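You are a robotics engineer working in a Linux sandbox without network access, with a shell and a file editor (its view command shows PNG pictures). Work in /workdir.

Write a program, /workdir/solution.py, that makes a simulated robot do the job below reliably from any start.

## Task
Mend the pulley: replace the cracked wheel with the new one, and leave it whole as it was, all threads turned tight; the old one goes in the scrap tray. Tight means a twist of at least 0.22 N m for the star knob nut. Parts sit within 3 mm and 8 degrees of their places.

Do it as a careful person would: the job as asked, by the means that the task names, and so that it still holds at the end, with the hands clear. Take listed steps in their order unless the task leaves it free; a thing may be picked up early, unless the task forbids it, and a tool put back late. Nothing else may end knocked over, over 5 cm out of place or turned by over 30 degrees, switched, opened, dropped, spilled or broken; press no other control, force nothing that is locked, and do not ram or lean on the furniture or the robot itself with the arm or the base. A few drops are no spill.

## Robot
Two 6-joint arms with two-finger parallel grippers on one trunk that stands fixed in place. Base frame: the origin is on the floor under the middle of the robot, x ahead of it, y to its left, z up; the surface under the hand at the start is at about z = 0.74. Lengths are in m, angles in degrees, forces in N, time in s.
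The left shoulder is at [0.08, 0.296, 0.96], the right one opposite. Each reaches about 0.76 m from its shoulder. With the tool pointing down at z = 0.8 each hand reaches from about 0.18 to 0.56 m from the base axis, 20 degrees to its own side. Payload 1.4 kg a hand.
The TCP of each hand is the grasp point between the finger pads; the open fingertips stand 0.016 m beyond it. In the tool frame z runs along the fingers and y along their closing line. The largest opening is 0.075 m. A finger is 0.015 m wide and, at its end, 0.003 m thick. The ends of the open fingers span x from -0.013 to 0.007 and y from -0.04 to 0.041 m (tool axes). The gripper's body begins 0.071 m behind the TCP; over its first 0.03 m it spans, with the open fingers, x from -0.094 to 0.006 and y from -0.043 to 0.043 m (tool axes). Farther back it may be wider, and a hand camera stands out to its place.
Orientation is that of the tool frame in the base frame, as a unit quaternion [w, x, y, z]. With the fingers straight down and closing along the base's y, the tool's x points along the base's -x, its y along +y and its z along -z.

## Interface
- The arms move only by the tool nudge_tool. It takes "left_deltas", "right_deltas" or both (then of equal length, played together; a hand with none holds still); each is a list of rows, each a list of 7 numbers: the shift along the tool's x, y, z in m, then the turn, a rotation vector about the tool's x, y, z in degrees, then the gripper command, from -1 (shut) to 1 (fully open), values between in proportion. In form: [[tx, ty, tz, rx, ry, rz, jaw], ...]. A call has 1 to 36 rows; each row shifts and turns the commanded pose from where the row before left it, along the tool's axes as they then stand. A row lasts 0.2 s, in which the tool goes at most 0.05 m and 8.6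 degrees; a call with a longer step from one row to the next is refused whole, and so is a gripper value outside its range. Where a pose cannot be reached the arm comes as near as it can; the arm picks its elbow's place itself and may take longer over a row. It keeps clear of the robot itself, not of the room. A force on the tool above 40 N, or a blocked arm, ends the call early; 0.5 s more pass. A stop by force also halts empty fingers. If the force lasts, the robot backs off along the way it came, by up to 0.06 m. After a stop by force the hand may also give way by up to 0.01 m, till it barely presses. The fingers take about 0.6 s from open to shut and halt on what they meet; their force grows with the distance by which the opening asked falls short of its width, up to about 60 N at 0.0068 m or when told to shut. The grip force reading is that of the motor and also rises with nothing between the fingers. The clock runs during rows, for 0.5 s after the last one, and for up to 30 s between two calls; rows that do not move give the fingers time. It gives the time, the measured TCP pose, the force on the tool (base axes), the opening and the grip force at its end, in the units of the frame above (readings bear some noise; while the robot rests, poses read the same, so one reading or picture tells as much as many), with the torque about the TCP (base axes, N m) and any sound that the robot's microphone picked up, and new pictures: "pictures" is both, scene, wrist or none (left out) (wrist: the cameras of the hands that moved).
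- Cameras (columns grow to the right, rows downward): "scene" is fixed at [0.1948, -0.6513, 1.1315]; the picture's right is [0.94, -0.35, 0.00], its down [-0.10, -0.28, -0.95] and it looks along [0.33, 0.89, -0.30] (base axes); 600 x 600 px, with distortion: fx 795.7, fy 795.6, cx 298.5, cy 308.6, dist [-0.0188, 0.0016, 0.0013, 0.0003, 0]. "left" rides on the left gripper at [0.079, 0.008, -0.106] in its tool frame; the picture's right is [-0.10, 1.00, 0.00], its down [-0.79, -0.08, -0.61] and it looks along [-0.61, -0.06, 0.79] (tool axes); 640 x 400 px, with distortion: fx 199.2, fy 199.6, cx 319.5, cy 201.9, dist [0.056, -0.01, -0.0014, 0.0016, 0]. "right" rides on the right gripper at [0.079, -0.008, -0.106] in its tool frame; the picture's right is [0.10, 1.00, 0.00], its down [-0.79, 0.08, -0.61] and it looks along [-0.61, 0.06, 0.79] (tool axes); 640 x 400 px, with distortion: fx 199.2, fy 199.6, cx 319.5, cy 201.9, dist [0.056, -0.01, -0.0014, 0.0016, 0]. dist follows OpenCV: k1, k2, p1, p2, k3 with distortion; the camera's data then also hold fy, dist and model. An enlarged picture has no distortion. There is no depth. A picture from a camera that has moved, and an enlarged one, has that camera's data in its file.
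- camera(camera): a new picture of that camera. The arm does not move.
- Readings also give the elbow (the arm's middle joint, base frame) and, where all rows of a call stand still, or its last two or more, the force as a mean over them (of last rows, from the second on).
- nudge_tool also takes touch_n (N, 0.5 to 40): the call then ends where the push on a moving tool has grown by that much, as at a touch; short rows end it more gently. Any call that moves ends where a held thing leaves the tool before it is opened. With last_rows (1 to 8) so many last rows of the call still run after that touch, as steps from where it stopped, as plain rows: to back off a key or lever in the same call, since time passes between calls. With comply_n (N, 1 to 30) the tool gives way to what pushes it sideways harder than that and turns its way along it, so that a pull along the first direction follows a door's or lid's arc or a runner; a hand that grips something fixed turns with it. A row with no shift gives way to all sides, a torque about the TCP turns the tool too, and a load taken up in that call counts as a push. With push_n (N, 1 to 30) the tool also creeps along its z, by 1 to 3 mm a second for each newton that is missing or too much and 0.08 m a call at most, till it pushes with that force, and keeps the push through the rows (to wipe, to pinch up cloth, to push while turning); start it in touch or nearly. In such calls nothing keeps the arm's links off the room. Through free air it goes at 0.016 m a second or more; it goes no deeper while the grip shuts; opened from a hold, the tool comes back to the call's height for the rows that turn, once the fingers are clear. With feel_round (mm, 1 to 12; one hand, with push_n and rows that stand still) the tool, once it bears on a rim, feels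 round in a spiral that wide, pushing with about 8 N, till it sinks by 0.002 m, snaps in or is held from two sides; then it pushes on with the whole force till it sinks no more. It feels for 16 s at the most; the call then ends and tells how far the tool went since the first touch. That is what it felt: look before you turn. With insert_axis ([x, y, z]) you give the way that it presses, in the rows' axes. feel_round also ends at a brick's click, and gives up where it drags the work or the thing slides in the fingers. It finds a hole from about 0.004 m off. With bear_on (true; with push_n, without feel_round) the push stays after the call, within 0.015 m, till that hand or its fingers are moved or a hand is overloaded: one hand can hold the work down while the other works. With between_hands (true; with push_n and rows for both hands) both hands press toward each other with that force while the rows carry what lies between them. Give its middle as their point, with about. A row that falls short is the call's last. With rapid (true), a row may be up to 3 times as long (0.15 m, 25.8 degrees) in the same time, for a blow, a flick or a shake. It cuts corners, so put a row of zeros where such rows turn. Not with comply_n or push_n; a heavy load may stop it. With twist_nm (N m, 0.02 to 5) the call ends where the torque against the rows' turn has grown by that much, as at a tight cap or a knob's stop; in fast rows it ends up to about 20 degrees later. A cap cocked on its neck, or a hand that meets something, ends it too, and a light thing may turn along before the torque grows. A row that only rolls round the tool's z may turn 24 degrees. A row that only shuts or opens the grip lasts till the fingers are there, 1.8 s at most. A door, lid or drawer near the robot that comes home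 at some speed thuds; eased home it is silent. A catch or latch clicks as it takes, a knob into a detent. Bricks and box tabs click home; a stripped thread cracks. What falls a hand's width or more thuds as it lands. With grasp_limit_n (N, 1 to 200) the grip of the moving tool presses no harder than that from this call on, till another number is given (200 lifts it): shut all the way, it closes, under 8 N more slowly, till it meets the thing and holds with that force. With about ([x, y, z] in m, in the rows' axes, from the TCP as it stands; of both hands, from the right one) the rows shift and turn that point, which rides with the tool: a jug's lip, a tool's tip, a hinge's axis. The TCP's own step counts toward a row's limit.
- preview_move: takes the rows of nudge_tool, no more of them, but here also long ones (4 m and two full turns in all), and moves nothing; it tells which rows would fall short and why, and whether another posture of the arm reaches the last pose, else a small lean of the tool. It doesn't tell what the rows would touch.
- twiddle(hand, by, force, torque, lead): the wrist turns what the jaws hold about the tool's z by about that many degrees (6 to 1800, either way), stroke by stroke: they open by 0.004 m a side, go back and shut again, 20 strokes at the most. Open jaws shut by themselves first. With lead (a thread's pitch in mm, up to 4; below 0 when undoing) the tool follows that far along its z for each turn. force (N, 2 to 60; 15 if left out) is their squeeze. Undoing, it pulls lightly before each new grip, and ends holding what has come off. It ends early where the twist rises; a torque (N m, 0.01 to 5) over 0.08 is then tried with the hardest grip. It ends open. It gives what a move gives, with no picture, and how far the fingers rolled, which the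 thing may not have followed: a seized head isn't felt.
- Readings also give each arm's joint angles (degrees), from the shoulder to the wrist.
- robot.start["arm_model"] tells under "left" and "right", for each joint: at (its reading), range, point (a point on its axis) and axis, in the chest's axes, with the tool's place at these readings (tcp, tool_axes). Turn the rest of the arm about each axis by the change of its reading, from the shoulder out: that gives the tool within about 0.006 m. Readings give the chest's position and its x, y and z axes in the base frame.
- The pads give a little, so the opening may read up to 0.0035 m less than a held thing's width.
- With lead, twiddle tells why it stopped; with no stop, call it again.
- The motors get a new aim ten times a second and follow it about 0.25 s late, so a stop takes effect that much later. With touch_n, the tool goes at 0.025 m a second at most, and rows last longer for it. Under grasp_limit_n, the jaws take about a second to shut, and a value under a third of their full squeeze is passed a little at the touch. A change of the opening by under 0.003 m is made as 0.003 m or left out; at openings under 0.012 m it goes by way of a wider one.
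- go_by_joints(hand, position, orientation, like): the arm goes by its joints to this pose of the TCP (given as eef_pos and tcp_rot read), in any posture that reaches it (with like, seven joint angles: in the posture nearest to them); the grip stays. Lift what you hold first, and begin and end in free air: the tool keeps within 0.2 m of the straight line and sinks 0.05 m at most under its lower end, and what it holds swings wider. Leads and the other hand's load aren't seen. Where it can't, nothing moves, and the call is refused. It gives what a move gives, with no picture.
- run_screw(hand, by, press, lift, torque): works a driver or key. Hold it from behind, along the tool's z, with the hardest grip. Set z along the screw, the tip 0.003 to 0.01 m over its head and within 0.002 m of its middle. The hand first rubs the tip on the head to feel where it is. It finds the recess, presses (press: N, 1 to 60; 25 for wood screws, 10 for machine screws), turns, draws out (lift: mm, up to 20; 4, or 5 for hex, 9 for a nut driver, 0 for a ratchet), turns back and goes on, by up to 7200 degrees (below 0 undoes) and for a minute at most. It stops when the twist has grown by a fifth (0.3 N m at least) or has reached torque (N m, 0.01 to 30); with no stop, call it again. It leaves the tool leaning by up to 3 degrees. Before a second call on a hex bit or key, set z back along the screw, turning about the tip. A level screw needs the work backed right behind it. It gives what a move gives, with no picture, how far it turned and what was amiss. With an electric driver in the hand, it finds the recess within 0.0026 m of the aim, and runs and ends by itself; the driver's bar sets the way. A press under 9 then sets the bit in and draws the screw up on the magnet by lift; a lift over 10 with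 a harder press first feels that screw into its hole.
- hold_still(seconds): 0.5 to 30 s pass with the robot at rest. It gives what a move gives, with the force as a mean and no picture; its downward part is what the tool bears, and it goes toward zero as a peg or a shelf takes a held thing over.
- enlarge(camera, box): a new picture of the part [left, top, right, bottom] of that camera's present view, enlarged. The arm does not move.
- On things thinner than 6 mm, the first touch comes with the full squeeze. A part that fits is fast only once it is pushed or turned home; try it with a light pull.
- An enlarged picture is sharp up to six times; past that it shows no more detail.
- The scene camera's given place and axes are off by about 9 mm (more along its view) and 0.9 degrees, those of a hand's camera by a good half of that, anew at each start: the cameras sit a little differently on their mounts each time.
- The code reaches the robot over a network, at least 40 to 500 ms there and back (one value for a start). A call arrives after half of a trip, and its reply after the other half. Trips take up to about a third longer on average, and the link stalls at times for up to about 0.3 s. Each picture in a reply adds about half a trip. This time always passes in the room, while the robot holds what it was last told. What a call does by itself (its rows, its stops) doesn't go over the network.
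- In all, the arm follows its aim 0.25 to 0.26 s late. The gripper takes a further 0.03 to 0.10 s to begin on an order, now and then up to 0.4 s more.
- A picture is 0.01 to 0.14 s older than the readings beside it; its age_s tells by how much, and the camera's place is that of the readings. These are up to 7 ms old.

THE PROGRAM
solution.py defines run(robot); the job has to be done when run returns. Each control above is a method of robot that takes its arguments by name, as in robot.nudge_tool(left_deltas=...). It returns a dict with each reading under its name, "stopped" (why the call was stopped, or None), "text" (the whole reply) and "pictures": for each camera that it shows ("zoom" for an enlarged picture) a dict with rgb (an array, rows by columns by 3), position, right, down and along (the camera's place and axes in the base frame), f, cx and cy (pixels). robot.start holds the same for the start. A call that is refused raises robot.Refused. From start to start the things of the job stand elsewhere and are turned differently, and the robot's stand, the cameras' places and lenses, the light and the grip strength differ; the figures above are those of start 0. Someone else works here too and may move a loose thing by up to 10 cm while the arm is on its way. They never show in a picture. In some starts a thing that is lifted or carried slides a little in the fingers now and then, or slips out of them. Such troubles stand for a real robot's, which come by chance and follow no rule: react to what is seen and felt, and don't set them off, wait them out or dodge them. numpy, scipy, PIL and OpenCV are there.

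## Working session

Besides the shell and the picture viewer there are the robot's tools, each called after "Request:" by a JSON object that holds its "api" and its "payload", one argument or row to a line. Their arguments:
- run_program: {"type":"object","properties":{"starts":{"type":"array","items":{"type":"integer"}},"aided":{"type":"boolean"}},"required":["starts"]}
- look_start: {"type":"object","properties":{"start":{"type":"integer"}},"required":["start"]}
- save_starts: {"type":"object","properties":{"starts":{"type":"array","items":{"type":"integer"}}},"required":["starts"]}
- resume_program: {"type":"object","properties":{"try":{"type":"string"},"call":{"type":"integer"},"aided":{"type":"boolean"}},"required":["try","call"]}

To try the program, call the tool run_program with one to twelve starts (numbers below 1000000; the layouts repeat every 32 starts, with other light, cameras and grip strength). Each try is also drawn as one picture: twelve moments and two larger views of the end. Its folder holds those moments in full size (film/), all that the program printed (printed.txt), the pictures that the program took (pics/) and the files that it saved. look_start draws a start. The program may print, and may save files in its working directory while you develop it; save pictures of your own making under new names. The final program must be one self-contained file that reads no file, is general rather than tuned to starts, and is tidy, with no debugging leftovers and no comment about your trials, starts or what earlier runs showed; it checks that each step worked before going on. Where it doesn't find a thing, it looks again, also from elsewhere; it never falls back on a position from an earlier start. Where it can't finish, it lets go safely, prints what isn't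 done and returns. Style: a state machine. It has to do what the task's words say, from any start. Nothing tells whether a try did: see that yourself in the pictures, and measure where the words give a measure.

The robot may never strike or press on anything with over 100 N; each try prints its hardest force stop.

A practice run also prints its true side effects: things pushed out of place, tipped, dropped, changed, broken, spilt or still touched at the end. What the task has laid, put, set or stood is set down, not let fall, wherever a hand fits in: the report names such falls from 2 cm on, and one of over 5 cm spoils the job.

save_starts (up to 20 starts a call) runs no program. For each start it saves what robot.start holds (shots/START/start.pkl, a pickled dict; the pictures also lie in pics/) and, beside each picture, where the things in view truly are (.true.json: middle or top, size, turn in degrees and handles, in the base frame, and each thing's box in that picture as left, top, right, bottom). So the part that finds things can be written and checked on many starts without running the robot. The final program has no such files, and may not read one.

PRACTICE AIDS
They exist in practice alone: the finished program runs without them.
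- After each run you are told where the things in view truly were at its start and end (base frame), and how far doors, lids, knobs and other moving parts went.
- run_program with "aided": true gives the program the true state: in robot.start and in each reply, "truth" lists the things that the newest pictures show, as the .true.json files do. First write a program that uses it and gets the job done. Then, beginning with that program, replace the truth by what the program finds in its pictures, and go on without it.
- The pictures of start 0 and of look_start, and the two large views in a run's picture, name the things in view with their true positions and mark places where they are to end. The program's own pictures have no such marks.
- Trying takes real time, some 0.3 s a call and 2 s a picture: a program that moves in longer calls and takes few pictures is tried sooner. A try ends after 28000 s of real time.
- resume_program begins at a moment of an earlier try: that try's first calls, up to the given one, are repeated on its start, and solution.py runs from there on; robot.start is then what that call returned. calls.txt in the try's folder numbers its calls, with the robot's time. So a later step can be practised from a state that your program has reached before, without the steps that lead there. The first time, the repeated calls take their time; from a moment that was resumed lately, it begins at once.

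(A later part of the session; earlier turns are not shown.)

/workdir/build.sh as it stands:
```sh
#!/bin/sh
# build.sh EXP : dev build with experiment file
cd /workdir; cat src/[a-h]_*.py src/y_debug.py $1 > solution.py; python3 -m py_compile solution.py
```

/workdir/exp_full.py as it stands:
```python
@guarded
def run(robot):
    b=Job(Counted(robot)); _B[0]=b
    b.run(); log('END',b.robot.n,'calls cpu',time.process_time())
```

```bash
cd /workdir && cat src/f_hands.py src/g_knobs.py
```

```text
# ----------------------------------------------------------------------------------------------
# Handling: paths, grips, setting down, and lowering onto the studs
# ----------------------------------------------------------------------------------------------

TILTS = (14, 18, 22, 26, 30, 34)


class Hands(Bench):
    def obstacles(self, skip=()):
        """(pose, slab, height of its top) for everything that a hand could run into."""
        return [(thing.pose, slab, apply(thing.pose, slab.vertices)[:, 2].max()) for thing in self.things
                if thing.pose is not None and thing.grip is None and thing not in skip for slab in thing.solids]

    def floor_at(self, points, skip=(), margin=0.0):
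        """The height of the highest thing under each point, or within a margin of it."""
        x, y = points[:, 0], points[:, 1]
        floor = np.where((BOARD_X[0] < x) & (x < BOARD_X[1]) & (BOARD_Y[0] < y) & (y < BOARD_Y[1]), 0.0, TABLE)
        for T, slab, top in self.obstacles(skip):
            floor = np.where(slab.distance(apply(inverse(T), points)) < margin, np.maximum(floor, top), floor)
        return floor

    @staticmethod
    def body(arm):
        """Points on the hand and its load, in the tool frame."""
        if arm.load is None:
            return hand_points(arm.jaw)
        load = [np.c_[slab.points[::4] * scale, np.full(len(slab.points[::4]), height)]
                for slab in arm.load.solids for scale in (1.0, 0.4) for height in (slab.low, slab.high)]
        return np.vstack([hand_points(arm.gap), apply(arm.load.grip, np.vstack(load))])

    @staticmethod
    def headroom(points, obstacles, aside=12.0, over=12.0):
        """How far these points have to rise to pass over everything."""
        rise = over - points[:, 2].min()
        for T, slab, top in obstacles:
            near = slab.distance(apply(inverse(T), points)) < aside
            if near.any():
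                rise = max(rise, top + over - points[near, 2].min())
        return max(rise, 0.0)

    @staticmethod
    def clearance(points, obstacles):
        """The least gap between these points and anything that they would have to come down beside."""
        gap = 50.0
        for T, slab, top in obstacles:
            low = points[points[:, 2] < top - 0.5]
            if len(low):
                gap = min(gap, slab.distance(apply(inverse(T), low)).min())
        return gap

    def glide(self, arm, goal, picture=True):
        """Go to a pose, or to the lowest free one above it, as low as what lies on the way allows."""
        body, obstacles, start = self.body(arm), self.obstacles(), arm.tool
        way = difference(goal, start)
        count = max(1, math.ceil(norm(way[:2]) / 14), math.ceil(norm(way[3:]) / 6))
        path = [between(start, goal, k / count) for k in range(count + 1)]
        needs = np.array([tool[2, 3] + self.headroom(apply(tool, body), obstacles) for tool in path])
        apart = np.abs(np.arange(count + 1) - np.arange(count + 1)[:, None])
        heights = (needs - 12 * np.maximum(apart - 1, 0)).max(1)
        if not arm.rise_to(heights[0] - 2):
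            raise Trouble("the %s hand could not rise" % arm.side)
        path = [shifted(tool, (0, 0, height - tool[2, 3])) for tool, height in zip(path, heights)]
        if arm.travel(path[1:] + [shifted(goal, (0, 0, needs[-1] - goal[2, 3]))], stride=20, picture=picture):
            raise Trouble("the %s hand was stopped on its way" % arm.side)

    @staticmethod
    def swing_to(arm, point):
        """The heading that the arm has of itself at a point."""
        away = point[:2] - apply(inverse(arm.board), arm.chain.points[0])[:2]
        return math.degrees(math.atan2(away[1], away[0]))

    def side_pose(self, arm, x, y, z, heading):
        """A pose given in the base frame for the left arm, mirrored for the right one."""
        sign = 1 if arm is self.left else -1
        return inverse(arm.board) @ pose((x, sign * y, z), attitude(sign * heading, 0))

    def park(self, arm):
        """Take a hand up and away to its own side."""
        if not arm.parked:
            arm.rise_to(125)
            way = [self.side_pose(arm, 290, 300, 930, 0), self.side_pose(arm, 160, 470, 900, 55)]
            arm.parked = not arm.travel(way, stride=28)

    def use(self, arm):
        """Give the board to one arm."""
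        self.park(self.right if arm is self.left else self.left)
        if arm.parked:
            arm.parked = False
            arm.travel([self.side_pose(arm, 290, 300, 930, 0)], stride=28)
        return arm

    def overlook(self, arm, point, height=160.0, turns=(0,)):
        """Look down on a point of the board from a height, turned aside if the arm allows."""
        swing = self.swing_to(arm, point)
        for back in np.arange(0.3 * height, 400, 25):
            for heading, tilt in ((swing + turned, tilt) for turned in turns for tilt in (10, 16, 22, 28)):
                tool = pose(np.r_[point[:2], height] - turn([0, 0, heading]) @ (back, 0, 0), attitude(heading, tilt))
                if arm.ease(tool) > 8:
                    if arm.jaw != FULL_OPENING and arm.load is None:
                        arm.set_jaw(FULL_OPENING)
                    self.glide(arm, tool)
                    return
        raise Trouble("the %s hand cannot look there" % arm.side)

    @staticmethod
    def opening_for(thing):
        return min(thing.width + 18, FULL_OPENING)

    @staticmethod
    def gripping(thing, T, heading, tilt):
        """The tool's pose for a good grip on an upright thing with the pose T."""
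        return reaching(apply(T, (0, 0, thing.waist)), thing.depth, heading, tilt)

    def merit(self, arm, thing, tool, lift=45.0):
        """How much room a grip leaves the open fingers, and how much reach it leaves the arm; below 0 too little."""
        room = self.clearance(apply(tool, hand_points(self.opening_for(thing))), self.obstacles(skip=[thing]))
        return room if room < 0 else min(room, 10.0, 0.7 * arm.ease(tool), 0.7 * arm.ease(shifted(tool, lift * UP)) + 2)

    def best_way(self, arm, thing, T, tilt):
        """(merit, heading) of the best way for the fingers to hold an upright thing with the pose T."""
        swing = self.swing_to(arm, T[:3, 3])
        turns = (0, 15, -15, 30, -30, 45, -45, 60, -60, 80, -80)
        if thing is self.cover:
            turns = [wrap(yaw_of(T) - yaw_of(self.base.pose) - 90 - swing)]
        lift = max(45.0, STUD_TOP + 14 - T[2, 3]) if norm(T[:2, 3]) < 60 else 45.0
        best = (-np.inf, swing)
        for turned in turns:
            if best[0] < 10 - abs(turned) / 100:
                tool = self.gripping(thing, T, swing + turned, tilt)
                best = max(best, (self.merit(arm, thing, tool, lift) - abs(turned) / 100, swing + turned))
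        return best

    def plan_grip(self, arm, thing, goal):
        """(merit, tool pose) of a grip on an upright thing that suits both its place and its goal."""
        plans = []
        for tilt in TILTS:
            merit, heading = self.best_way(arm, thing, thing.pose, tilt)
            plans.append((min(merit, self.best_way(arm, thing, goal, tilt)[0]) - (tilt - TILTS[0]) / 40, heading, tilt))
        merit, heading, tilt = max(plans)
        return merit, self.gripping(thing, thing.pose, heading, tilt)

    def on_rails(self):
        """Where the cover rests while it is off the block."""
        return upright((0, RAIL_Y, RAIL_TOP), yaw_of(self.base.pose))

    def room_at(self, points, thing):
        """How far points lie from all other things and from the cover's rest."""
        others = self.obstacles([thing]) + [(self.on_rails(), self.cover.slabs[-1], RAIL_TOP)]
        return np.min([slab.distance(apply(inverse(T), points)) for T, slab, _ in others], axis=0)

    def free_spot(self, thing, near, arms):
        """A pose on the bare board that all these arms reach, as close as can be to a point."""
        xs, ys = np.meshgrid(np.arange(BOARD_X[0] + thing.radius + 16, 100, 10), np.arange(-330, 331, 10))
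        spots = np.c_[xs.ravel(), ys.ravel(), np.zeros(xs.size)]
        spots = spots[self.room_at(spots, thing) > thing.radius + 24]
        costs = np.linalg.norm(spots[:, :2] - near[:2], axis=1) + 2 * np.maximum(spots[:, 0] + 60, 0)
        tried = []
        for spot in spots[np.argsort(costs)]:
            if all(norm(spot - other) > 25 for other in tried):
                tried.append(spot)
                if all(self.best_way(arm, thing, pose(spot), 26)[0] > 6 for arm in arms):
                    return pose(spot)
        raise Trouble("there is no room for the %s" % thing.name)

    def pick(self, arm, thing, merit, tool):
        """Take a thing in the fingers with the tool at this pose, and lift it clear."""
        log('pick', thing.name, arm.side, 'merit %.1f heading %.0f tilt %.0f' % (merit, heading_of(tool), tilt_of(tool)))
        if merit < 0:
            raise Trouble("the %s cannot be reached" % thing.name)
        middle, yaw, flat, on_block = thing.middle, yaw_of(thing.pose), lean_of(thing.pose) < 5, thing in self.stack
        spread = RESTING if flat else spread_of(1.5, 0.3, 2.0, 3.0)

        def grip(above=0.0):
            turned = wrap(yaw_of(thing.pose) - yaw, 180) if thing is self.cover else 0.0
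            return shifted(swung(tool, middle, turned), thing.middle - middle + above * UP)
        if arm.jaw != self.opening_for(thing):
            arm.set_jaw(self.opening_for(thing))
        over = thing.top - apply(tool, hand_points(arm.jaw))[:, 2].min()
        self.glide(arm, grip(over + 22))
        self.expect(arm, thing, spread, closely=False)
        arm.home_in(grip(over + 3), 1.5, 3.0, 2.0)
        self.expect(arm, thing, spread)
        arm.home_in(grip(), 1.2, 1.5, 0.8)
        log('   at', difference(arm.tool, grip()), 'F', arm.force)
        self.close_on(arm, thing, picture=True)
        self.note_grip(arm, spread_of(2.0, 0.1, 1.5, 3.0) if flat else LOOSE)
        if not arm.rise_to(arm.tool[2, 3] + (STUD_TOP + 4 - thing.place[2] if on_block else 8)):
            raise Trouble("the %s does not lift" % thing.name)

    def note_grip(self, arm, spread):
        """See how the load sits in the fingers while it still rests where it lay."""
        thing, resting = arm.load, arm.load.pose
        self.look(arm, thing.middle, min(2.5, 115 / thing.radius))
        fit = self.fit_things([thing], resting, spread)
        log('   gripped %.2f' % fit.support, difference(fit.pose, resting))
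        thing.pose = fit.pose if fit.support > 0.5 else resting
        thing.grip = inverse(arm.tool) @ thing.pose

    def close_on(self, arm, thing, **options):
        arm.set_jaw(0, **options)
        log('   gap %.1f' % arm.gap)
        if not thing.width - 5 < arm.gap < thing.width + 2.5:
            arm.set_jaw(self.opening_for(thing))
            thing.lost = True
            raise Trouble("the fingers missed the %s" % thing.name)
        thing.grip, arm.load = inverse(arm.tool) @ thing.pose, thing
        thing.grip[1, 3] -= apply(thing.grip, (0, 0, thing.waist))[1]
        if thing in self.stack:
            self.stack.remove(thing)

    def let_go(self, arm):
        thing, arm.load = arm.load, None
        thing.grip = None
        arm.set_jaw(self.opening_for(thing))

    def holding_at(self, arm, T, heading=None):
        """The tool's pose that puts its load at T. An upright, round load is turned to suit a heading."""
        tool = T @ inverse(arm.load.grip)
        if heading is None or arm.load is self.cover:
            return tool
        return swung(tool, T[:3, 3], wrap(heading - heading_of(tool)))

    def press_down(self, arm, goal, heading):
        """Lower the load until it bears on something. Tells how high above the goal that is."""
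        for _ in range(16):
            tool = self.holding_at(arm, goal, heading)
            above = arm.tool[2, 3] - tool[2, 3]
            if arm.force[2] > PRESSING or arm.strain[2] < -14 or (above < 0.3 and arm.force[2] > 2) or above < -3:
                break
            step = arm.correction(tool)
            step[2] = -np.clip(above + 1.5, 3, 8)
            arm.gently(step)
            log('   down', arm.load.place, 'F', arm.force, 'strain', arm.strain[:3])
        return arm.load.place[2] - goal[2, 3]

    def lay_down(self, arm, goal, heading=None):
        """Put the load down at a pose and take the hand up."""
        thing = arm.load
        self.glide(arm, self.holding_at(arm, goal, heading))
        self.watch_load(arm, closely=False)
        arm.home_in(self.holding_at(arm, shifted(goal, 9 * UP), heading), 2.5, 4.0, 3.0)
        if self.press_down(arm, goal, heading) > 6:
            raise Trouble("something is in the way of the %s" % thing.name)
        self.let_go(arm)
        arm.rise_to(thing.top + 30)

    def set_down(self, arm, goal):
        """Put the load down upright, and see that it stands there."""
        thing = arm.load
        self.lay_down(arm, goal, self.best_way(arm, thing, goal, tilt_of(arm.tool))[1])
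        thing.pose = upright((*thing.place[:2], goal[2, 3]), yaw_of(thing.pose))
        self.expect(arm, thing, closely=False)

    def line_up(self, arm, heading):
        """Hold the load just over the tip of its stud."""
        self.glide(arm, self.holding_at(arm, self.mounted(arm.load, STUD_TOP + 12), heading))
        for height, aside in ((STUD_TOP + 7, 2.0), (STUD_TOP + 3, 1.0)):
            self.watch_load(arm, closely=aside < 2)
            self.fit_block()
            arm.home_in(self.holding_at(arm, self.mounted(arm.load, height), heading), aside, 2.0, 2.0)

    def feel_on(self, arm, heading, seat):
        """Lower the load along its stud. Where it is held up, see how far it is off, and feel about for the hole."""
        trials = [(0, 0), (1.2, 0), (-1.2, 0), (0, 1.0), (0, -1.0), (2.2, 0), (-2.2, 0)]
        aside = np.zeros(3)
        for _ in range(12):
            above = self.press_down(arm, shifted(self.mounted(arm.load, seat), aside), heading)
            if above < 1.5 and seat < STUD_TOP - 5:
                return True
            self.watch_load(arm)
            self.fit_block()
            miss = difference(self.mounted(arm.load, seat), arm.load.pose)[:3] + aside
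            log('   held up %.1f' % above, 'miss', miss, 'aside', aside)
            if miss[2] > -1.2:
                return True
            if norm(miss[:2]) < 0.7:
                if not trials:
                    break
                aside = turn([0, 0, heading]) @ (*trials.pop(0), 0)
            step = arm.correction(self.holding_at(arm, shifted(self.mounted(arm.load, seat), aside), heading))
            step[2] = 2.0
            arm.gently(step)
        return False

    def slip_on(self, arm):
        """Put the load on the block, down to its seat, and see that it sits there."""
        thing = arm.load
        _, heading = self.best_way(arm, thing, self.mounted(thing), tilt_of(arm.tool))
        for _ in range(2):
            self.line_up(arm, heading)
            if self.feel_on(arm, heading, thing.seat):
                break
        else:
            raise Trouble("the %s does not go on" % thing.name)
        self.let_go(arm)
        thing.pose = self.mounted(thing)
        self.stack.append(thing)
        arm.rise_to(STUD_TOP + 28)
        self.expect(arm, thing, ON_STUD)
        log('   seated', difference(thing.pose, self.mounted(thing)))
        if not self.seated(thing):
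            thing.lost = True
            raise Trouble("the %s does not sit right" % thing.name)
        thing.pose = upright((*thing.place[:2], thing.seat), yaw_of(thing.pose))

    def seated(self, thing):
        miss = difference(thing.pose, self.mounted(thing))
        return thing in self.stack and norm(miss[:2]) < 2.5 and abs(miss[2]) < 2.0 and lean_of(thing.pose) < 5


# ----------------------------------------------------------------------------------------------
# The knobs: the tilted hand turns them stroke by stroke about their own upright axis
# ----------------------------------------------------------------------------------------------

PITCH = 1.25
THREAD_END = 55.4       # the height of a knob that has only just taken the thread
ON_THREAD = spread_of(0.15, 1.0, 0.4, 8.0)
TIGHT = 0.22            # in newton metres


class Threads(Hands):
    def plan_strokes(self, arm, knob):
        """(middle heading, sweep, tilt) of the longest stroke that the arm makes with ease."""
        swing, plans = self.swing_to(arm, self.mounted(knob)[:3, 3]), []
        for sweep in (120, 90, 60):
            for tilt in TILTS:
                ease = min(arm.ease(self.gripping(knob, self.mounted(knob, height), swing + side * sweep / 2, tilt))
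                           for side in (-1, 0, 1) for height in (THREAD_END, STUD_TOP + 14))
                plans.append((min(ease, 10) + sweep / 30 - tilt / 40, swing, sweep, tilt))
        return max(plans)[1:]

    def reach_around(self, arm, knob, heading, tilt):
        """Bring the open fingers to the top of a knob on its stud, unless they are about it already."""
        if norm(arm.tool[:3, 3] - knob.middle) > 20:
            arm.set_jaw(self.opening_for(knob))
            self.glide(arm, shifted(self.gripping(knob, knob.pose, heading, tilt), 32 * UP))
            self.expect(arm, knob, ON_THREAD + spread_of(0, 0, 0, 15))
            arm.home_in(shifted(self.gripping(knob, knob.pose, heading, tilt), 19 * UP), 1.5, 3.0, 3.0)

    def regrip(self, arm, knob, heading, tilt):
        """With the open fingers about the knob, swing to a heading, see where the knob is, and take it."""
        tool = self.gripping(knob, knob.pose, heading, tilt)
        back = wrap(heading_of(arm.tool) - heading)
        count = max(1, math.ceil(abs(back) / 8))
        arm.travel([swung(tool, knob.place, back * (1 - k / count), 0) for k in range(1, count + 1)], swing=8.2, picture=True)
        self.expect(arm, knob, ON_THREAD, closely=False)
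        arm.home_in(self.gripping(knob, knob.pose, heading, tilt), 1.5, 1.8, 2.0, tries=5)
        self.close_on(arm, knob)

    def stroke(self, arm, angle, lift=0.0, pace=8.0, **options):
        """Turn the held knob about its stud, aiming `lift` higher than the thread takes it."""
        tool, axis = arm.tool, self.mounted(arm.load)[:3, 3]
        turns = np.linspace(0, angle, math.ceil(abs(angle) / pace) + 1)
        stopped = arm.follow([swung(tool, axis, a, a / 360 * PITCH + lift * min(k, 2) / 2) for k, a in enumerate(turns)],
                             **options)
        turned = wrap(heading_of(arm.tool) - heading_of(tool))
        log('   stroke %.0f' % turned, bool(stopped), 'Tz', arm.torque[2], 'rise %.1f' % (arm.tool[2, 3] - tool[2, 3]), 'F', arm.force)
        return turned, stopped

    def leave_on_stud(self, arm, height):
        knob = arm.load
        self.let_go(arm)
        knob.pose = upright(self.mounted(knob, height)[:3, 3], yaw_of(knob.pose))
        self.stack.append(knob)

    def comes_free(self, arm, level):
        """Pull lightly on the held knob. Tells whether the hand rose from this level and left the block behind."""
        arm.shift([0, 0, arm.unloaded[2] + 12 - arm.strain[2], 0, 0, 0], least=2)
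        log('   pull %.1f' % (arm.tool[2, 3] - level), arm.force)
        if arm.tool[2, 3] > level + 3.5:
            foot = self.mounted(arm.load, 0.0)[:3, 3]
            self.look(arm, foot + COVER_SEAT * UP, 2.0)
            fit = self.fit_things([self.base, self.cover], self.base.pose, spread_of(0.7, 2.0, 2.0, 0.6))
            log('   block %.2f' % fit.support, difference(fit.pose, self.base.pose))
            if apply(fit.pose @ inverse(self.base.pose), foot)[2] < 2:
                return True
        arm.shift([0, 0, arm.unloaded[2] - arm.strain[2], 0, 0, 0], least=2)
        return False

    def unscrew(self, arm, knob):
        """Turn a knob off its stud; it ends in the fingers."""
        middle, sweep, tilt = self.plan_strokes(arm, knob)
        log('unscrew', knob.name, middle, sweep, tilt)
        self.reach_around(arm, knob, middle - sweep / 2, tilt)
        for _ in range(2400 // sweep):
            self.regrip(arm, knob, middle - sweep / 2, tilt)
            height, level = knob.place[2], arm.tool[2, 3]
            near_end = height + sweep / 360 * PITCH > THREAD_END - 0.3
            turned, _ = self.stroke(arm, sweep, 6.0 if near_end else 0.0, twist_nm=0.45)
            if near_end and self.comes_free(arm, level):
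                return
            self.leave_on_stud(arm, height + turned / 360 * PITCH)
        raise Trouble("the %s does not come off" % knob.name)

    def start_thread(self, arm):
        """Set the held knob on its stud and turn it until the thread holds it."""
        middle, sweep, _ = self.plan_strokes(arm, arm.load)
        for _ in range(4):
            self.line_up(arm, middle + sweep / 2)
            self.feel_on(arm, middle + sweep / 2, THREAD_END - 0.3)
            level = arm.tool[2, 3]
            self.stroke(arm, -sweep, twist_nm=0.25)
            if not self.comes_free(arm, level):
                return self.leave_on_stud(arm, THREAD_END)
        raise Trouble("the %s does not take the thread" % arm.load.name)

    def twist(self, arm):
        """The torque about the stud with which the hand drives the held knob home, joint friction included."""
        lever = (arm.tool[:3, 3] - self.mounted(arm.load)[:3, 3]) @ arm.board[:3, :3].T / 1000
        return arm.torque[2] + np.cross(lever, arm.force)[2]

    def screw_down(self, arm, knob):
        """Run a knob down its thread and turn it tight."""
        middle, sweep, tilt = self.plan_strokes(arm, knob)
        self.reach_around(arm, knob, middle + sweep / 2, tilt)
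        idle = [0.1]
        for _ in range(2400 // sweep):
            self.regrip(arm, knob, middle + sweep / 2, tilt)
            height = knob.place[2]
            turned, stopped = self.stroke(arm, -sweep, pace=4.0 if height < KNOB_SEAT + 1.3 else 8.0, twist_nm=0.25)
            height += turned / 360 * PITCH
            if not stopped and height > KNOB_SEAT + 1:
                idle.append(self.twist(arm))
            self.leave_on_stud(arm, height)
            if stopped and height < KNOB_SEAT + 1.2:
                self.regrip(arm, knob, middle + 25, tilt)
                tight = self.tighten(arm, np.median(idle))
                self.leave_on_stud(arm, KNOB_SEAT)
                if tight:
                    return
        raise Trouble("the %s does not come tight" % knob.name)

    def tighten(self, arm, idle):
        """Turn on in small steps until the twist is well over the least that counts as tight."""
        twists = [0.0, 0.0]
        for _ in range(24):
            self.stroke(arm, -2.0)
            twists.append(self.twist(arm) - idle)
            log('      twist %.2f idle %.2f' % (twists[-1], idle))
            if min(twists[-3:]) > 1.5 * TIGHT and np.mean(twists[-3:]) > 1.9 * TIGHT:
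                return True
        return False
```

```bash
cd /workdir && cat src/g_more.py src/h_job.py
```

```text
# ----------------------------------------------------------------------------------------------
# Things that were dropped or moved: finding them however they lie, and laying them out again
# ----------------------------------------------------------------------------------------------

class Retrieval(Threads):
    def attitudes(self, thing, fallen):
        """The ways in which a thing may lie."""
        flat = [turn([0, 0, yaw]) for yaw in np.arange(0, thing.period or 1, 240 / thing.radius)]
        if not fallen or thing is self.tray:
            return flat
        if thing is self.cover:
            leans = [(sign * lean, 0, 0) for sign in (1, -1) for lean in (10, 20, 32)] + [(0, 18, 0), (0, -18, 0)]
            return flat + [R @ turn(lean) for R in flat for lean in leans]
        leans = (18, 42, 66, 90) + (135, 180) * (thing in self.knobs)
        return flat + [turn([0, 0, yaw]) @ turn([0, lean, 0]) for lean in leans for yaw in range(0, 360, 22 + 22 * (lean < 20))]

    def likely_poses(self, thing, around, reach, fallen):
        """The poses within `reach` of a point at which the thing's edges best match those that nothing else explains."""
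        others = [other for other in self.things if other.known and other is not thing]
        unseen = [other for other in self.things if other not in others]
        step = max(1.0 if reach < 30 else 2.0, thing.radius / 20)
        axis = np.arange(-reach, reach + 1, step)
        places = np.stack(np.meshgrid(around[0] + axis, around[1] + axis, 0.0), -1).reshape(-1, 3)
        floors = [self.floor_at(places, unseen, margin) for margin in ((0.0, thing.width / 2) if fallen else (0.0,))]
        places = np.unique(np.vstack([places + floor[:, None] * UP for floor in floors]), axis=0)
        places = places[places[:, 0] < BOARD_X[1] + 40]
        found = []
        for view in reversed(self.views[:2]):
            eye, solids = view.camera[:3, 3], self.solids(view.tool, view.gap, skip=[thing])
            local = apply(inverse(view.camera), places + thing.height * UP)
            shown = view.shows(local, view.project(local))
            here, places = places[shown], places[~shown]
            here = here[unhidden(here + thing.height * UP, eye, solids)]
            if not len(here):
                continue
            centre = here.mean(0)
            explained = visible_edges([(other.pose, slab) for other in others for slab in other.slabs], eye, solids)
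            field = edge_field(view, explained, max(0.8, 0.5 * step * view.focal[0] / norm(centre - eye)))
            for R in self.attitudes(thing, fallen):
                T = thing.lying(centre, R)
                own = [(T, slab.planes, 0.3, slab) for slab in thing.solids]
                scores = match_scores(view, field, visible_edges([(T, slab) for slab in thing.slabs], eye, own), here - centre)
                for _ in range(2):
                    best = here[scores.argmax()]
                    found.append((scores.max() + 0.05 * (R[2, 2] > 0.99), thing.lying(best, R)))
                    scores[np.linalg.norm(here - best, axis=1) < thing.radius] = -1
        chosen = []
        for _, T in sorted(found, key=lambda match: -match[0]):
            if sum(norm(T[:2, 3] - other[:2, 3]) < thing.radius for other in chosen) < (8 if reach < 30 else 3):
                chosen.append(T)
        return chosen[:9]

    def spot(self, thing, around, reach, fallen=True):
        """The best fit of a thing to the pictures of the last look within `reach` of a point, or None."""
        spread = spread_of(3, 4, 8, 8) if fallen else spread_of(3, 0.5, 0.3, 6)
        fits = [self.fit_things([thing], T, spread, rounds=4) for T in self.likely_poses(thing, around, reach, fallen)]
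        for fit in fits:
            log('      candidate', thing.name, '%.2f %d' % (fit.support, fit.count), fit.pose[:3, 3], fit.pose[:3, 2])
        fits = [fit for fit in fits if fit.support > 0.55 and fit.count > 30]
        return max(fits, key=lambda fit: fit.support + 0.03 * (lean_of(fit.pose) < 8), default=None)

    def note_pose(self, thing, T):
        """Take a fitted pose for the thing's own, made level if it lies flat."""
        if thing is self.cover and thing.pose is not None and abs(wrap(yaw_of(T) - yaw_of(thing.pose))) > 90:
            T = T @ upright((0, 0, 0), 180)
        thing.pose, thing.lost = T, False
        floor = self.floor_at(T[None, :3, 3], [thing], 0.0)[0]
        if lean_of(T) < 7 and abs(T[2, 3] - floor) < 4:
            level = self.fit_things([thing], upright((*T[:2, 3], floor), yaw_of(T)), RESTING).pose
            thing.pose = upright((*level[:2, 3], floor), yaw_of(level))

    def is_on_stud(self, thing):
        """Whether the last look shows a part on its stud, at its seat or hung up on the way there."""
        if thing is self.tray or any(other is not thing and other in self.stack and other.seat == thing.seat
                                     and other.stud == thing.stud for other in self.things):
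            return False
        heights = {thing.seat} | ({53.0, THREAD_END, STUD_TOP} if thing in self.knobs else {max(thing.seat, COVER_SEAT)})
        spread = spread_of(1.0, 1.0, 1.5, 15.0 if thing in self.knobs else 1.0)
        fit = max((self.fit_things([thing], self.mounted(thing, height), spread) for height in heights),
                  key=lambda fit: fit.support)
        log('   on stud? %.2f %d' % (fit.support, fit.count), fit.pose[:3, 3], tru(self, thing))
        if fit.support < 0.62 or fit.count < 60 or norm(fit.pose[:2, 3] - self.mounted(thing)[:2, 3]) > 3.5:
            return False
        thing.pose, thing.lost = upright(fit.pose[:3, 3], yaw_of(fit.pose)), False
        self.stack.append(thing)
        return True

    def find(self, thing):
        """Look for a thing on its stud, about where it was, and then all over the board, with either hand."""
        thing.lost = True
        if thing in self.stack:
            self.stack.remove(thing)
        points = [np.array([x, y]) for x, y in ((20, -240), (20, -80), (20, 80), (20, 240), (-130, -150), (-130, 150))]
        if thing.pose is not None:
            points = [thing.place[:2]] + sorted(points, key=lambda point: norm(point - thing.place[:2]))
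            if norm(thing.place[:2]) < 110:
                self.overlook(self.use(self.left), self.mounted(thing)[:3, 3], 125)
                self.look(self.left, self.mounted(thing)[:3, 3], min(3.0, 140 / thing.radius))
                if self.is_on_stud(thing):
                    return
        for point in points:
            arm = self.left if point[1] > -130 else self.right
            for turns in ((0,), (60, -60, 30, -30, 0)) if point is points[0] else ((0,),):
                self.overlook(self.use(arm), point, turns=turns)
                self.look(arm, np.r_[point, 0], 1.7)
                fit = self.spot(thing, point, 130)
                if fit is not None and self.examine(arm, thing, apply(fit.pose, (0, 0, thing.waist))):
                    return
        raise Trouble("the %s is nowhere to be seen" % thing.name)

    def examine(self, arm, thing, point):
        """Look closely, from another side, at what seems to be the thing, and settle how it lies."""
        earlier = self.views
        self.overlook(arm, point, point[2] + 60 + thing.radius, turns=(-50, 50, -25, 25, 0))
        self.look(arm, point, min(3.0, 110 / thing.radius))
        self.views += earlier
        fit = self.spot(thing, point, 16)
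        if fit is None or fit.support < 0.6:
            return False
        self.note_pose(thing, fit.pose)
        log('   found', thing.name, '%.2f' % fit.support, thing.place, thing.pose[:3, 2], tru(self, thing))
        return True

    def lies_well(self, thing):
        """Whether a thing lies where it can be left until it is needed."""
        if thing in self.stack or thing is self.tray:
            return True
        if lean_of(thing.pose) > 5:
            return False
        if thing is self.cover:
            miss = difference(thing.pose, self.on_rails())
            return norm(miss[:2]) < 20 and abs(miss[2]) < 2 and abs(miss[5]) < 15
        in_tray = np.abs(apply(inverse(self.tray.pose), thing.place)[:2]).max() < 50
        return thing.place[2] < TRAY_FLOOR + 1 and (in_tray or self.room_at(thing.place[None], thing)[0] > thing.radius + 12)

    def any_grips(self, arm, thing):
        """(merit, tool pose) of the grips across a thing's waist, however it lies."""
        grips = []
        spins = (90, -90) if thing is self.cover else range(0, 360, 15)
        for R in (thing.pose[:3, :3] @ attitude(spin, tilt) for spin in spins for tilt in range(-180, 180, 8)):
            if R[2, 2] > -0.6 or abs(R[2, 1]) > 0.4:
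                continue
            for length in (7.0, 3.0, 0.5):
                tool = pose(thing.middle - R @ pad_point(length), R)
                points = apply(tool, hand_points(self.opening_for(thing)))
                if points[:, 2].min() > self.floor_at(thing.middle[None], self.things)[0] - 0.3:
                    merit = self.merit(arm, thing, tool, 30.0) - 6 * abs(R[2, 1]) - (length < 3)
                    if merit > 0.5 and points[points[:, 2].argsort()[:1], 2] < thing.middle[2]:
                        grips.append((merit, tool))
                        break
        return grips

    def work_left(self, thing, R, swing):
        """A measure of the work that is left once a thing is let go with the axes R; 0 if it then lies flat."""
        lean = lean_of(R)
        toward = R[:2, 2] @ turn([0, 0, swing])[:2, 0]
        if thing not in self.knobs:
            lean, toward = min(lean, 180 - lean), -abs(toward)
        if lean < (16 if thing in self.knobs else 32):
            return lean / 60
        if thing is not self.cover and (abs(lean - 90) < 13 or thing in self.knobs and 36 < lean < 90):
            return 2 + lean / 90 + toward / math.sin(math.radians(lean))
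        return 5 + (180 - lean) / 60 if lean > 160 else np.inf

    def lay_out(self, thing):
        """Pick a thing up as it lies, turn it toward upright as far as one grip allows, and put it on a free spot."""
        plans = []
        for arm in (self.left, self.right):
            if arm is self.right and (thing is self.cover or plans):
                break
            grips = self.any_grips(arm, thing)
            if not grips:
                continue
            spot = (self.on_rails() if thing is self.cover else self.free_spot(thing, thing.place, [arm]))[:3, 3]
            swing = self.swing_to(arm, spot)
            for heading in [-90.0] if thing is self.cover else swing + np.arange(-90, 91, 30):
                for tilt in range(-36, 53, 4):
                    ease = self.merit(arm, thing, reaching(spot + thing.waist * UP, min(thing.waist, 7), heading, tilt), 30.0)
                    for merit, tool in grips if ease > 2 else []:
                        R = attitude(heading, tilt) @ tool[:3, :3].T @ thing.pose[:3, :3]
                        cost = self.work_left(thing, R, swing) + 0.5 / merit + 0.5 / ease
                        plans.append((cost, arm, merit, tool, spot, R))
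        if not plans:
            raise Trouble("the %s cannot be gripped where it lies" % thing.name)
        cost, arm, merit, tool, spot, R = min(plans, key=lambda plan: plan[0])
        log('lay out', thing.name, 'cost %.2f' % cost, 'lean %.0f -> %.0f' % (lean_of(thing.pose), lean_of(R)), spot)
        self.pick(self.use(arm), thing, merit, tool)
        self.lay_down(arm, thing.lying(spot, R))
        thing.lost = True
        if thing is self.cover:
            thing.pose = self.on_rails()

    def retrieve(self, thing):
        """Find a thing if it is lost, and see to it that it lies well."""
        for _ in range(5):
            if thing.lost:
                self.find(thing)
            if self.lies_well(thing):
                return
            self.lay_out(thing)
        raise Trouble("the %s does not come to lie flat" % thing.name)


# ----------------------------------------------------------------------------------------------
# The job as a state machine
# ----------------------------------------------------------------------------------------------

class State(enum.Enum):
    """Each state is carried out by the method of its name, which gives the next state."""

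    SURVEY = "find the block, the new wheel and the scrap tray"
    KNOBS_OFF = "unscrew the knobs"
    STRIP = "take off the washers, the cover and the spacer"
    SCRAP = "put the cracked wheel in the scrap tray"
    REBUILD = "put on the new wheel, the spacer, the cover and the washers"
    KNOBS_ON = "screw the knobs on tight"
    INSPECT = "check the result"
    RECOVER = "take stock after trouble"
    GIVE_UP = "let go safely"
    DONE = "done"


STEPS = list(State)[:7]
MOST_FAILURES = 8
SURVEY_POSES = {"left": [((400, 170, 930), -15), ((380, 290, 950), 0), ((380, 40, 950), -35), ((330, 170, 980), -15)],
                "right": [((410, -70, 930), 40), ((380, -170, 950), 25), ((360, 20, 950), 50), ((330, -100, 980), 35)]}
PARTS_ROW = np.array([-75.0, 100.0])


class Job(Retrieval):
    def __init__(self, robot):
        super().__init__(robot)
        self.step = State.SURVEY        # the step in hand, to which RECOVER goes back
        self.tight = []

    def run(self):
        state, failures = State.SURVEY, collections.Counter()
        while state is not State.DONE:
            if state in STEPS:
                self.step = state
            log('==', state.name)
            try:
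                state = getattr(self, state.name.lower())()
            except (Trouble, self.robot.Refused, np.linalg.LinAlgError) as trouble:
                print("%s: %s" % (state.name, trouble))
                log('!!TROUBLE', state.name, trouble)
                failures[self.step] += 1
                if state is State.GIVE_UP:
                    return
                state = State.RECOVER if failures[self.step] < MOST_FAILURES else State.GIVE_UP

    def survey(self):
        self.assume_whole()
        self.meet_board(self.right)
        for point in ((0, -80), (10, -220)):
            self.overlook(self.right, point)
            self.look(self.right, (*point, 0), 1.7)
        for thing in (self.tray, self.new_wheel):
            fit = self.spot(thing, (10, -220), 150, fallen=False)
            if fit is not None:
                self.note_pose(thing, fit.pose)
        self.meet_board(self.left)
        for point in ((-20, 60), (20, 0)):
            self.overlook(self.left, point)
            self.look(self.left, (0, 0, 20), 2.0)
        self.assume_whole(max((0, 180), key=self.wheels_match))
        self.fit_block()
        for thing in (self.tray, self.new_wheel):
            if not thing.known:
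                self.find(thing)
        return State.KNOBS_OFF

    def meet_board(self, arm):
        """Let an arm find its own fingers and the block."""
        self.use(arm)
        for place, heading in SURVEY_POSES[arm.side]:
            arm.travel([inverse(arm.board) @ pose(place, attitude(heading, 22))])
            if self.calibrate(arm) and self.find_block(arm):
                log('met', arm.side, arm.board[:3, 3])
                return
        raise Trouble("the %s hand does not see the block" % arm.side)

    def wheels_match(self, yaw):
        """How well the last look agrees with the block lying this way round."""
        self.assume_whole(yaw)
        wheels = [self.old_wheel, self.small_wheel]
        support = self.fit_things(wheels, self.old_wheel.pose, spread_of(0.7, 0.2, 0.2, 0.1)).support
        log('way', yaw, support)
        return support

    def knobs_off(self):
        for knob in self.knobs:
            if knob in self.stack:
                self.unscrew(self.use(self.left), knob)
                self.set_down(self.left, self.free_spot(knob, PARTS_ROW, [self.left]))
        return State.STRIP

    def strip(self):
        for thing in (*self.washers, self.cover, self.spacers[0]):
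            if thing in self.stack:
                self.move(self.left, thing, self.rest_for(thing, PARTS_ROW, self.left))
        return State.SCRAP

    def rest_for(self, thing, near, arm):
        return self.on_rails() if thing is self.cover else self.free_spot(thing, near, [arm])

    def take(self, arm, thing, goal):
        self.pick(self.use(arm), thing, *self.plan_grip(arm, thing, goal))

    def move(self, arm, thing, goal):
        self.take(arm, thing, goal)
        self.set_down(arm, goal)

    def hand_over(self, thing, giver, taker):
        """Lay a thing on the board where both arms reach it."""
        self.move(giver, thing, self.free_spot(thing, thing.place, [giver, taker]))

    def in_tray(self):
        return self.tray.pose @ pose((0, 0, TRAY_FLOOR))

    def scrapped(self):
        return np.abs(apply(inverse(self.in_tray()), self.old_wheel.place)).max() < 28

    def scrap(self):
        wheel = self.old_wheel
        if not self.scrapped():
            arm = self.left if self.plan_grip(self.left, wheel, self.in_tray())[0] > 3 else self.right
            if arm is self.right and (wheel in self.stack or self.plan_grip(arm, wheel, self.in_tray())[0] < 2):
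                self.hand_over(wheel, self.left, self.right)
            self.take(arm, wheel, self.in_tray())
            _, heading = self.best_way(arm, wheel, self.in_tray(), tilt_of(arm.tool))
            self.glide(arm, self.holding_at(arm, shifted(self.in_tray(), 36 * UP), heading))
            self.expect(arm, self.tray)
            self.set_down(arm, self.in_tray())
        return State.REBUILD

    def fetch(self, thing):
        """Get a part into the left hand."""
        if thing.place[1] < -60 and self.plan_grip(self.left, thing, self.mounted(thing))[0] < 3:
            self.hand_over(thing, self.right, self.left)
        self.take(self.left, thing, self.mounted(thing))

    def rebuild(self):
        for thing in (self.new_wheel, self.spacers[0], self.cover, *self.washers):
            if not self.seated(thing):
                self.fetch(thing)
                self.slip_on(self.left)
        return State.KNOBS_ON

    def knobs_on(self):
        for knob in self.knobs:
            if knob not in self.stack:
                self.fetch(knob)
                self.start_thread(self.left)
            if knob not in self.tight:
                self.screw_down(self.use(self.left), knob)
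                self.tight.append(knob)
        return State.INSPECT

    def inspect(self):
        self.overlook(self.use(self.left), self.base.place, 130)
        for knob in self.knobs:
            self.expect(self.left, knob, ON_THREAD)
            if not self.seated(knob):
                self.tight.remove(knob)
                return State.KNOBS_ON
        self.overlook(self.use(self.right), self.tray.place)
        self.expect(self.right, self.tray, closely=False)
        self.expect(self.right, self.old_wheel)
        if not self.scrapped():
            return State.SCRAP
        self.park(self.right)
        print("The pulley is mended, its knobs are tight and the cracked wheel lies in the scrap tray.")
        return State.DONE

    def recover(self):
        if self.step is State.SURVEY:
            return State.SURVEY
        for arm in (self.left, self.right):
            if not arm.parked:
                self.back_off(arm)
        for thing in sorted(self.things[2:], key=lambda thing: thing is not self.tray):
            self.retrieve(thing)
        return State.SCRAP if self.step is State.INSPECT else self.step

    def back_off(self, arm):
        """Get a hand empty and above everything."""
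        thing = arm.load
        if thing in self.knobs and norm(thing.place - self.mounted(thing, THREAD_END - 1.5)[:3, 3]) < 4.5:
            if not self.comes_free(arm, arm.tool[2, 3]):
                self.leave_on_stud(arm, thing.place[2])
        if arm.load is not None:
            self.set_down(arm, self.rest_for(thing, thing.place, arm))
        arm.rise_to(STUD_TOP + 50)

    def give_up(self):
        print("Not done: %s." % "; ".join(step.value for step in STEPS[STEPS.index(self.step):]))
        for arm in (self.left, self.right):
            if not arm.parked:
                self.back_off(arm)
                self.park(arm)
        return State.DONE


def run(robot):
    Job(robot).run()
```

```bash
cd /workdir && cat t24.py off.py lg.sh; ls runs | tail -20; nproc
```

```text
exec(open('/workdir/off.py').read())
import time
b=load_state(None,'/workdir/runs/020_start3/over.pkl');b.tray.pose=b.new_wheel.pose=None
for th in (b.tray,b.new_wheel):
    t=time.time();f=b.spot(th,(20,-220),150,False);print(time.time()-t);b.note_pose(th,f.pose);print(th.place,yaw_of(th.pose))
b=load_state(None,'/workdir/runs/023_start18/st007_STRIP.pkl')
for th in (b.cover,b.knobs[0],b.washers[0]):
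    print(th.name,th.place);th.lost=True
    t=time.time();f=b.spot(th,b.cover.place,130);print(time.time()-t);th.lost=False
import glob,os,sys
os.makedirs('/tmp/off',exist_ok=True); 
for f in sorted(glob.glob('/workdir/src/[a-h]_*.py')): exec(compile(open(f).read(),f,'exec'))
os.chdir('/tmp/off'); exec(compile(open('/workdir/src/y_debug.py').read(),'y_debug','exec'))
log=print
def ov(b,arm,out='/tmp/m.png',things=None,k=1):
    overlay(b,arm,'x',things,k); os.replace('o%03d_x.png'%_N[0],out)
def close(b,arm,th,T=None,size=600,view=-1):
    """overlay crop about a thing"""
    if T is not None:
        th.pose=T
        if th.grip is not None: th.grip=inverse(arm.tool)@T
    v=b.views[view];cam=v.camera
    c=v.project(apply(inverse(cam),th.middle));d=norm(th.middle-cam[:3,3]);half=v.focal[0]*th.radius*1.25/d
    k=size/2/half
    M=np.array([[k,0,size/2-k*c[0]],[0,k,size/2-k*c[1]]])
    im=cv2.warpAffine(np.ascontiguousarray((255*(v.rgb/255.)**0.6).astype(np.uint8)[:,:,::-1]),M,(size,size),flags=cv2.INTER_CUBIC)
    sol=b.solids(v.tool,v.gap,skip=[th])+[(th.pose,s.planes,0.3,s) for s in th.solids]
    e=visible_edges([(th.pose,s) for s in th.slabs],cam[:3,3],sol)
    for u in v.project(apply(inverse(cam),e.at)): cv2.circle(im,tuple(int(x) for x in np.round(M@np.r_[u,1])),2,(0,0,255),-1)
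    return im
def big(b,arm,view,k=2,things=None,gamma=0.7):
    v=b.views[view];cam=v.camera
    im=cv2.resize((255*(v.rgb/255.)**gamma).astype(np.uint8),None,fx=k,fy=k,interpolation=cv2.INTER_CUBIC)[:,:,::-1].copy()
    for t in things or [t for t in b.things if t.pose is not None]:
        e=visible_edges([(t.pose,s) for s in t.slabs],cam[:3,3],b.solids(v.tool,v.gap))
        loc=apply(inverse(cam),e.at);px=v.project(loc)
        for u in px[v.shows(loc,px)]: cv2.circle(im,tuple(int(x) for x in np.round((u+.5)*k-.5)),1,(0,255,0) if t is b.board else (255,255,0),-1)
    return im
#!/bin/sh
# lg.sh RUN : tidy log
cut -c1-160 /workdir/runs/$1/log.txt | grep -v -e "   gap" -e '^  File' -e '^    [a-z~^]' -e "~~^" -e '^Traceback' -e '^<run_path' -e '^$' -e 'STATE weak'
010_start3
011_start3
012_start3
013_start3
014_start11
014_start3
015_start3
016_start11
016_start3
017_start3
018_start3
019_start3
020_start3
021_start3
022_start3
023_start0
023_start11
023_start18
023_start5
024_start11
2
```

```bash
cd /workdir && ./build.sh exp_full.py
```

```text
(no output)
```

Request:
{"api": "run_program", "payload": {
  "starts": [0,5],
  "aided": true
}}

```text
start 0: the program ran to its end; ended at 1672 s after 532 calls; force stops 0; side effects: none; picture: runs/025_start0/film.png
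truly, at the start (base frame, m): small black wheel middle [0.505, 0.134, 0.768], turned -90.0 degrees; new wheel middle [0.485, 0.005, 0.759], turned -90.0 degrees; pulley block cover middle [0.505, 0.17, 0.793], turned -90.0 degrees; thick washer middle [0.505, 0.206, 0.798], turned -90.0 degrees; brass spacer middle [0.505, 0.134, 0.784], turned -90.0 degrees; thick washer middle [0.505, 0.134, 0.798], turned -90.0 degrees; star knob nut middle [0.505, 0.206, 0.81], turned -90.0 degrees; star knob nut middle [0.505, 0.134, 0.81], turned -90.0 degrees; cracked wheel middle [0.505, 0.206, 0.768], turned -90.0 degrees; scrap top [0.515, -0.12, 0.753], turned -90.0 degrees; pulley block base middle [0.505, 0.17, 0.778], turned -90.0 degrees; pulley project board middle [0.55, 0.17, 0.749], turned -90.0 degrees; scrap tray middle [0.515, -0.12, 0.761], turned -90.0 degrees
truly, at the end (base frame, m): small black wheel middle [0.505, 0.134, 0.768], turned -90.0 degrees; new wheel middle [0.485, 0.005, 0.759], turned -90.0 degrees; pulley block cover middle [0.506, 0.389, 0.761], turned -89.0 degrees; brass spacer middle [0.426, 0.159, 0.755], turned -113.0 degrees; thick washer middle [0.424, 0.329, 0.751], turned -70.0 degrees; brass spacer middle [0.506, 0.134, 0.784], turned -90.0 degrees; thick washer middle [0.43, 0.38, 0.751], turned -61.0 degrees; star knob nut middle [0.503, 0.294, 0.766], turned -60.0 degrees; star knob nut middle [0.423, 0.211, 0.759], turned -30.0 degrees; cracked wheel middle [0.515, -0.121, 0.763], turned -105.0 degrees; scrap top [0.515, -0.12, 0.753], turned -90.0 degrees
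STRIP: something is in the way of the cover
RECOVER: something is in the way of the cover
SCRAP: the cracked wheel is not where it should be
RECOVER: the cracked wheel is nowhere to be seen
RECOVER: the cracked wheel is nowhere to be seen
RECOVER: the cracked wheel is nowhere to be seen
RECOVER: the cracked wheel is nowhere to be seen
RECOVER: the cracked wheel is nowhere to be seen
RECOVER: the cracked wheel is nowhere to be seen
RECOVER: the cracked wheel is nowhere to be seen
Not done: put the cracked wheel in the scrap tray; put on the new wheel, the spacer, the cover and the washers; screw the knobs on tight; check the result.

start 5: the program ran to its end; ended at 1585 s after 514 calls; force stops 0; side effects: none; picture: runs/025_start5/film.png
truly, at the start (base frame, m): small black wheel middle [0.505, 0.084, 0.768], turned -90.0 degrees; new wheel middle [0.475, -0.032, 0.759], turned 178.0 degrees; pulley block cover middle [0.505, 0.12, 0.793], turned -90.0 degrees; thick washer middle [0.505, 0.156, 0.798], turned -90.0 degrees; thick washer middle [0.505, 0.084, 0.798], turned -90.0 degrees; star knob nut middle [0.505, 0.156, 0.81], turned -90.0 degrees; star knob nut middle [0.505, 0.084, 0.81], turned -90.0 degrees; cracked wheel middle [0.505, 0.156, 0.768], turned -90.0 degrees; scrap top [0.515, -0.17, 0.753], turned -90.0 degrees; pulley block base middle [0.505, 0.12, 0.778], turned -90.0 degrees; pulley project board middle [0.55, 0.12, 0.749], turned -90.0 degrees; scrap tray middle [0.515, -0.17, 0.761], turned -90.0 degrees
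truly, at the end (base frame, m): small black wheel middle [0.505, 0.085, 0.768], turned -90.0 degrees; new wheel middle [0.475, -0.032, 0.759], turned 178.0 degrees; pulley block cover middle [0.505, 0.341, 0.761], turned -89.0 degrees; brass spacer middle [0.425, 0.108, 0.755], turned -114.0 degrees; thick washer middle [0.428, 0.28, 0.751], turned -77.0 degrees; brass spacer middle [0.505, 0.085, 0.784], turned -89.0 degrees; thick washer middle [0.441, 0.331, 0.751], turned -64.0 degrees; star knob nut middle [0.434, 0.221, 0.759], turned -32.0 degrees; star knob nut middle [0.423, 0.161, 0.759], turned -34.0 degrees; cracked wheel middle [0.518, -0.17, 0.763], turned -86.0 degrees; scrap top [0.515, -0.17, 0.753], turned -90.0 degrees
STRIP: the cover slipped out of the fingers
SCRAP: the cracked wheel is not where it should be
RECOVER: the cracked wheel is nowhere to be seen
RECOVER: the cracked wheel is nowhere to be seen
RECOVER: the cracked wheel is nowhere to be seen
RECOVER: the cracked wheel is nowhere to be seen
RECOVER: the cracked wheel is nowhere to be seen
RECOVER: the cracked wheel is nowhere to be seen
RECOVER: the cracked wheel is nowhere to be seen
Not done: put the cracked wheel in the scrap tray; put on the new wheel, the spacer, the cover and the washers; screw the knobs on tight; check the result.
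```

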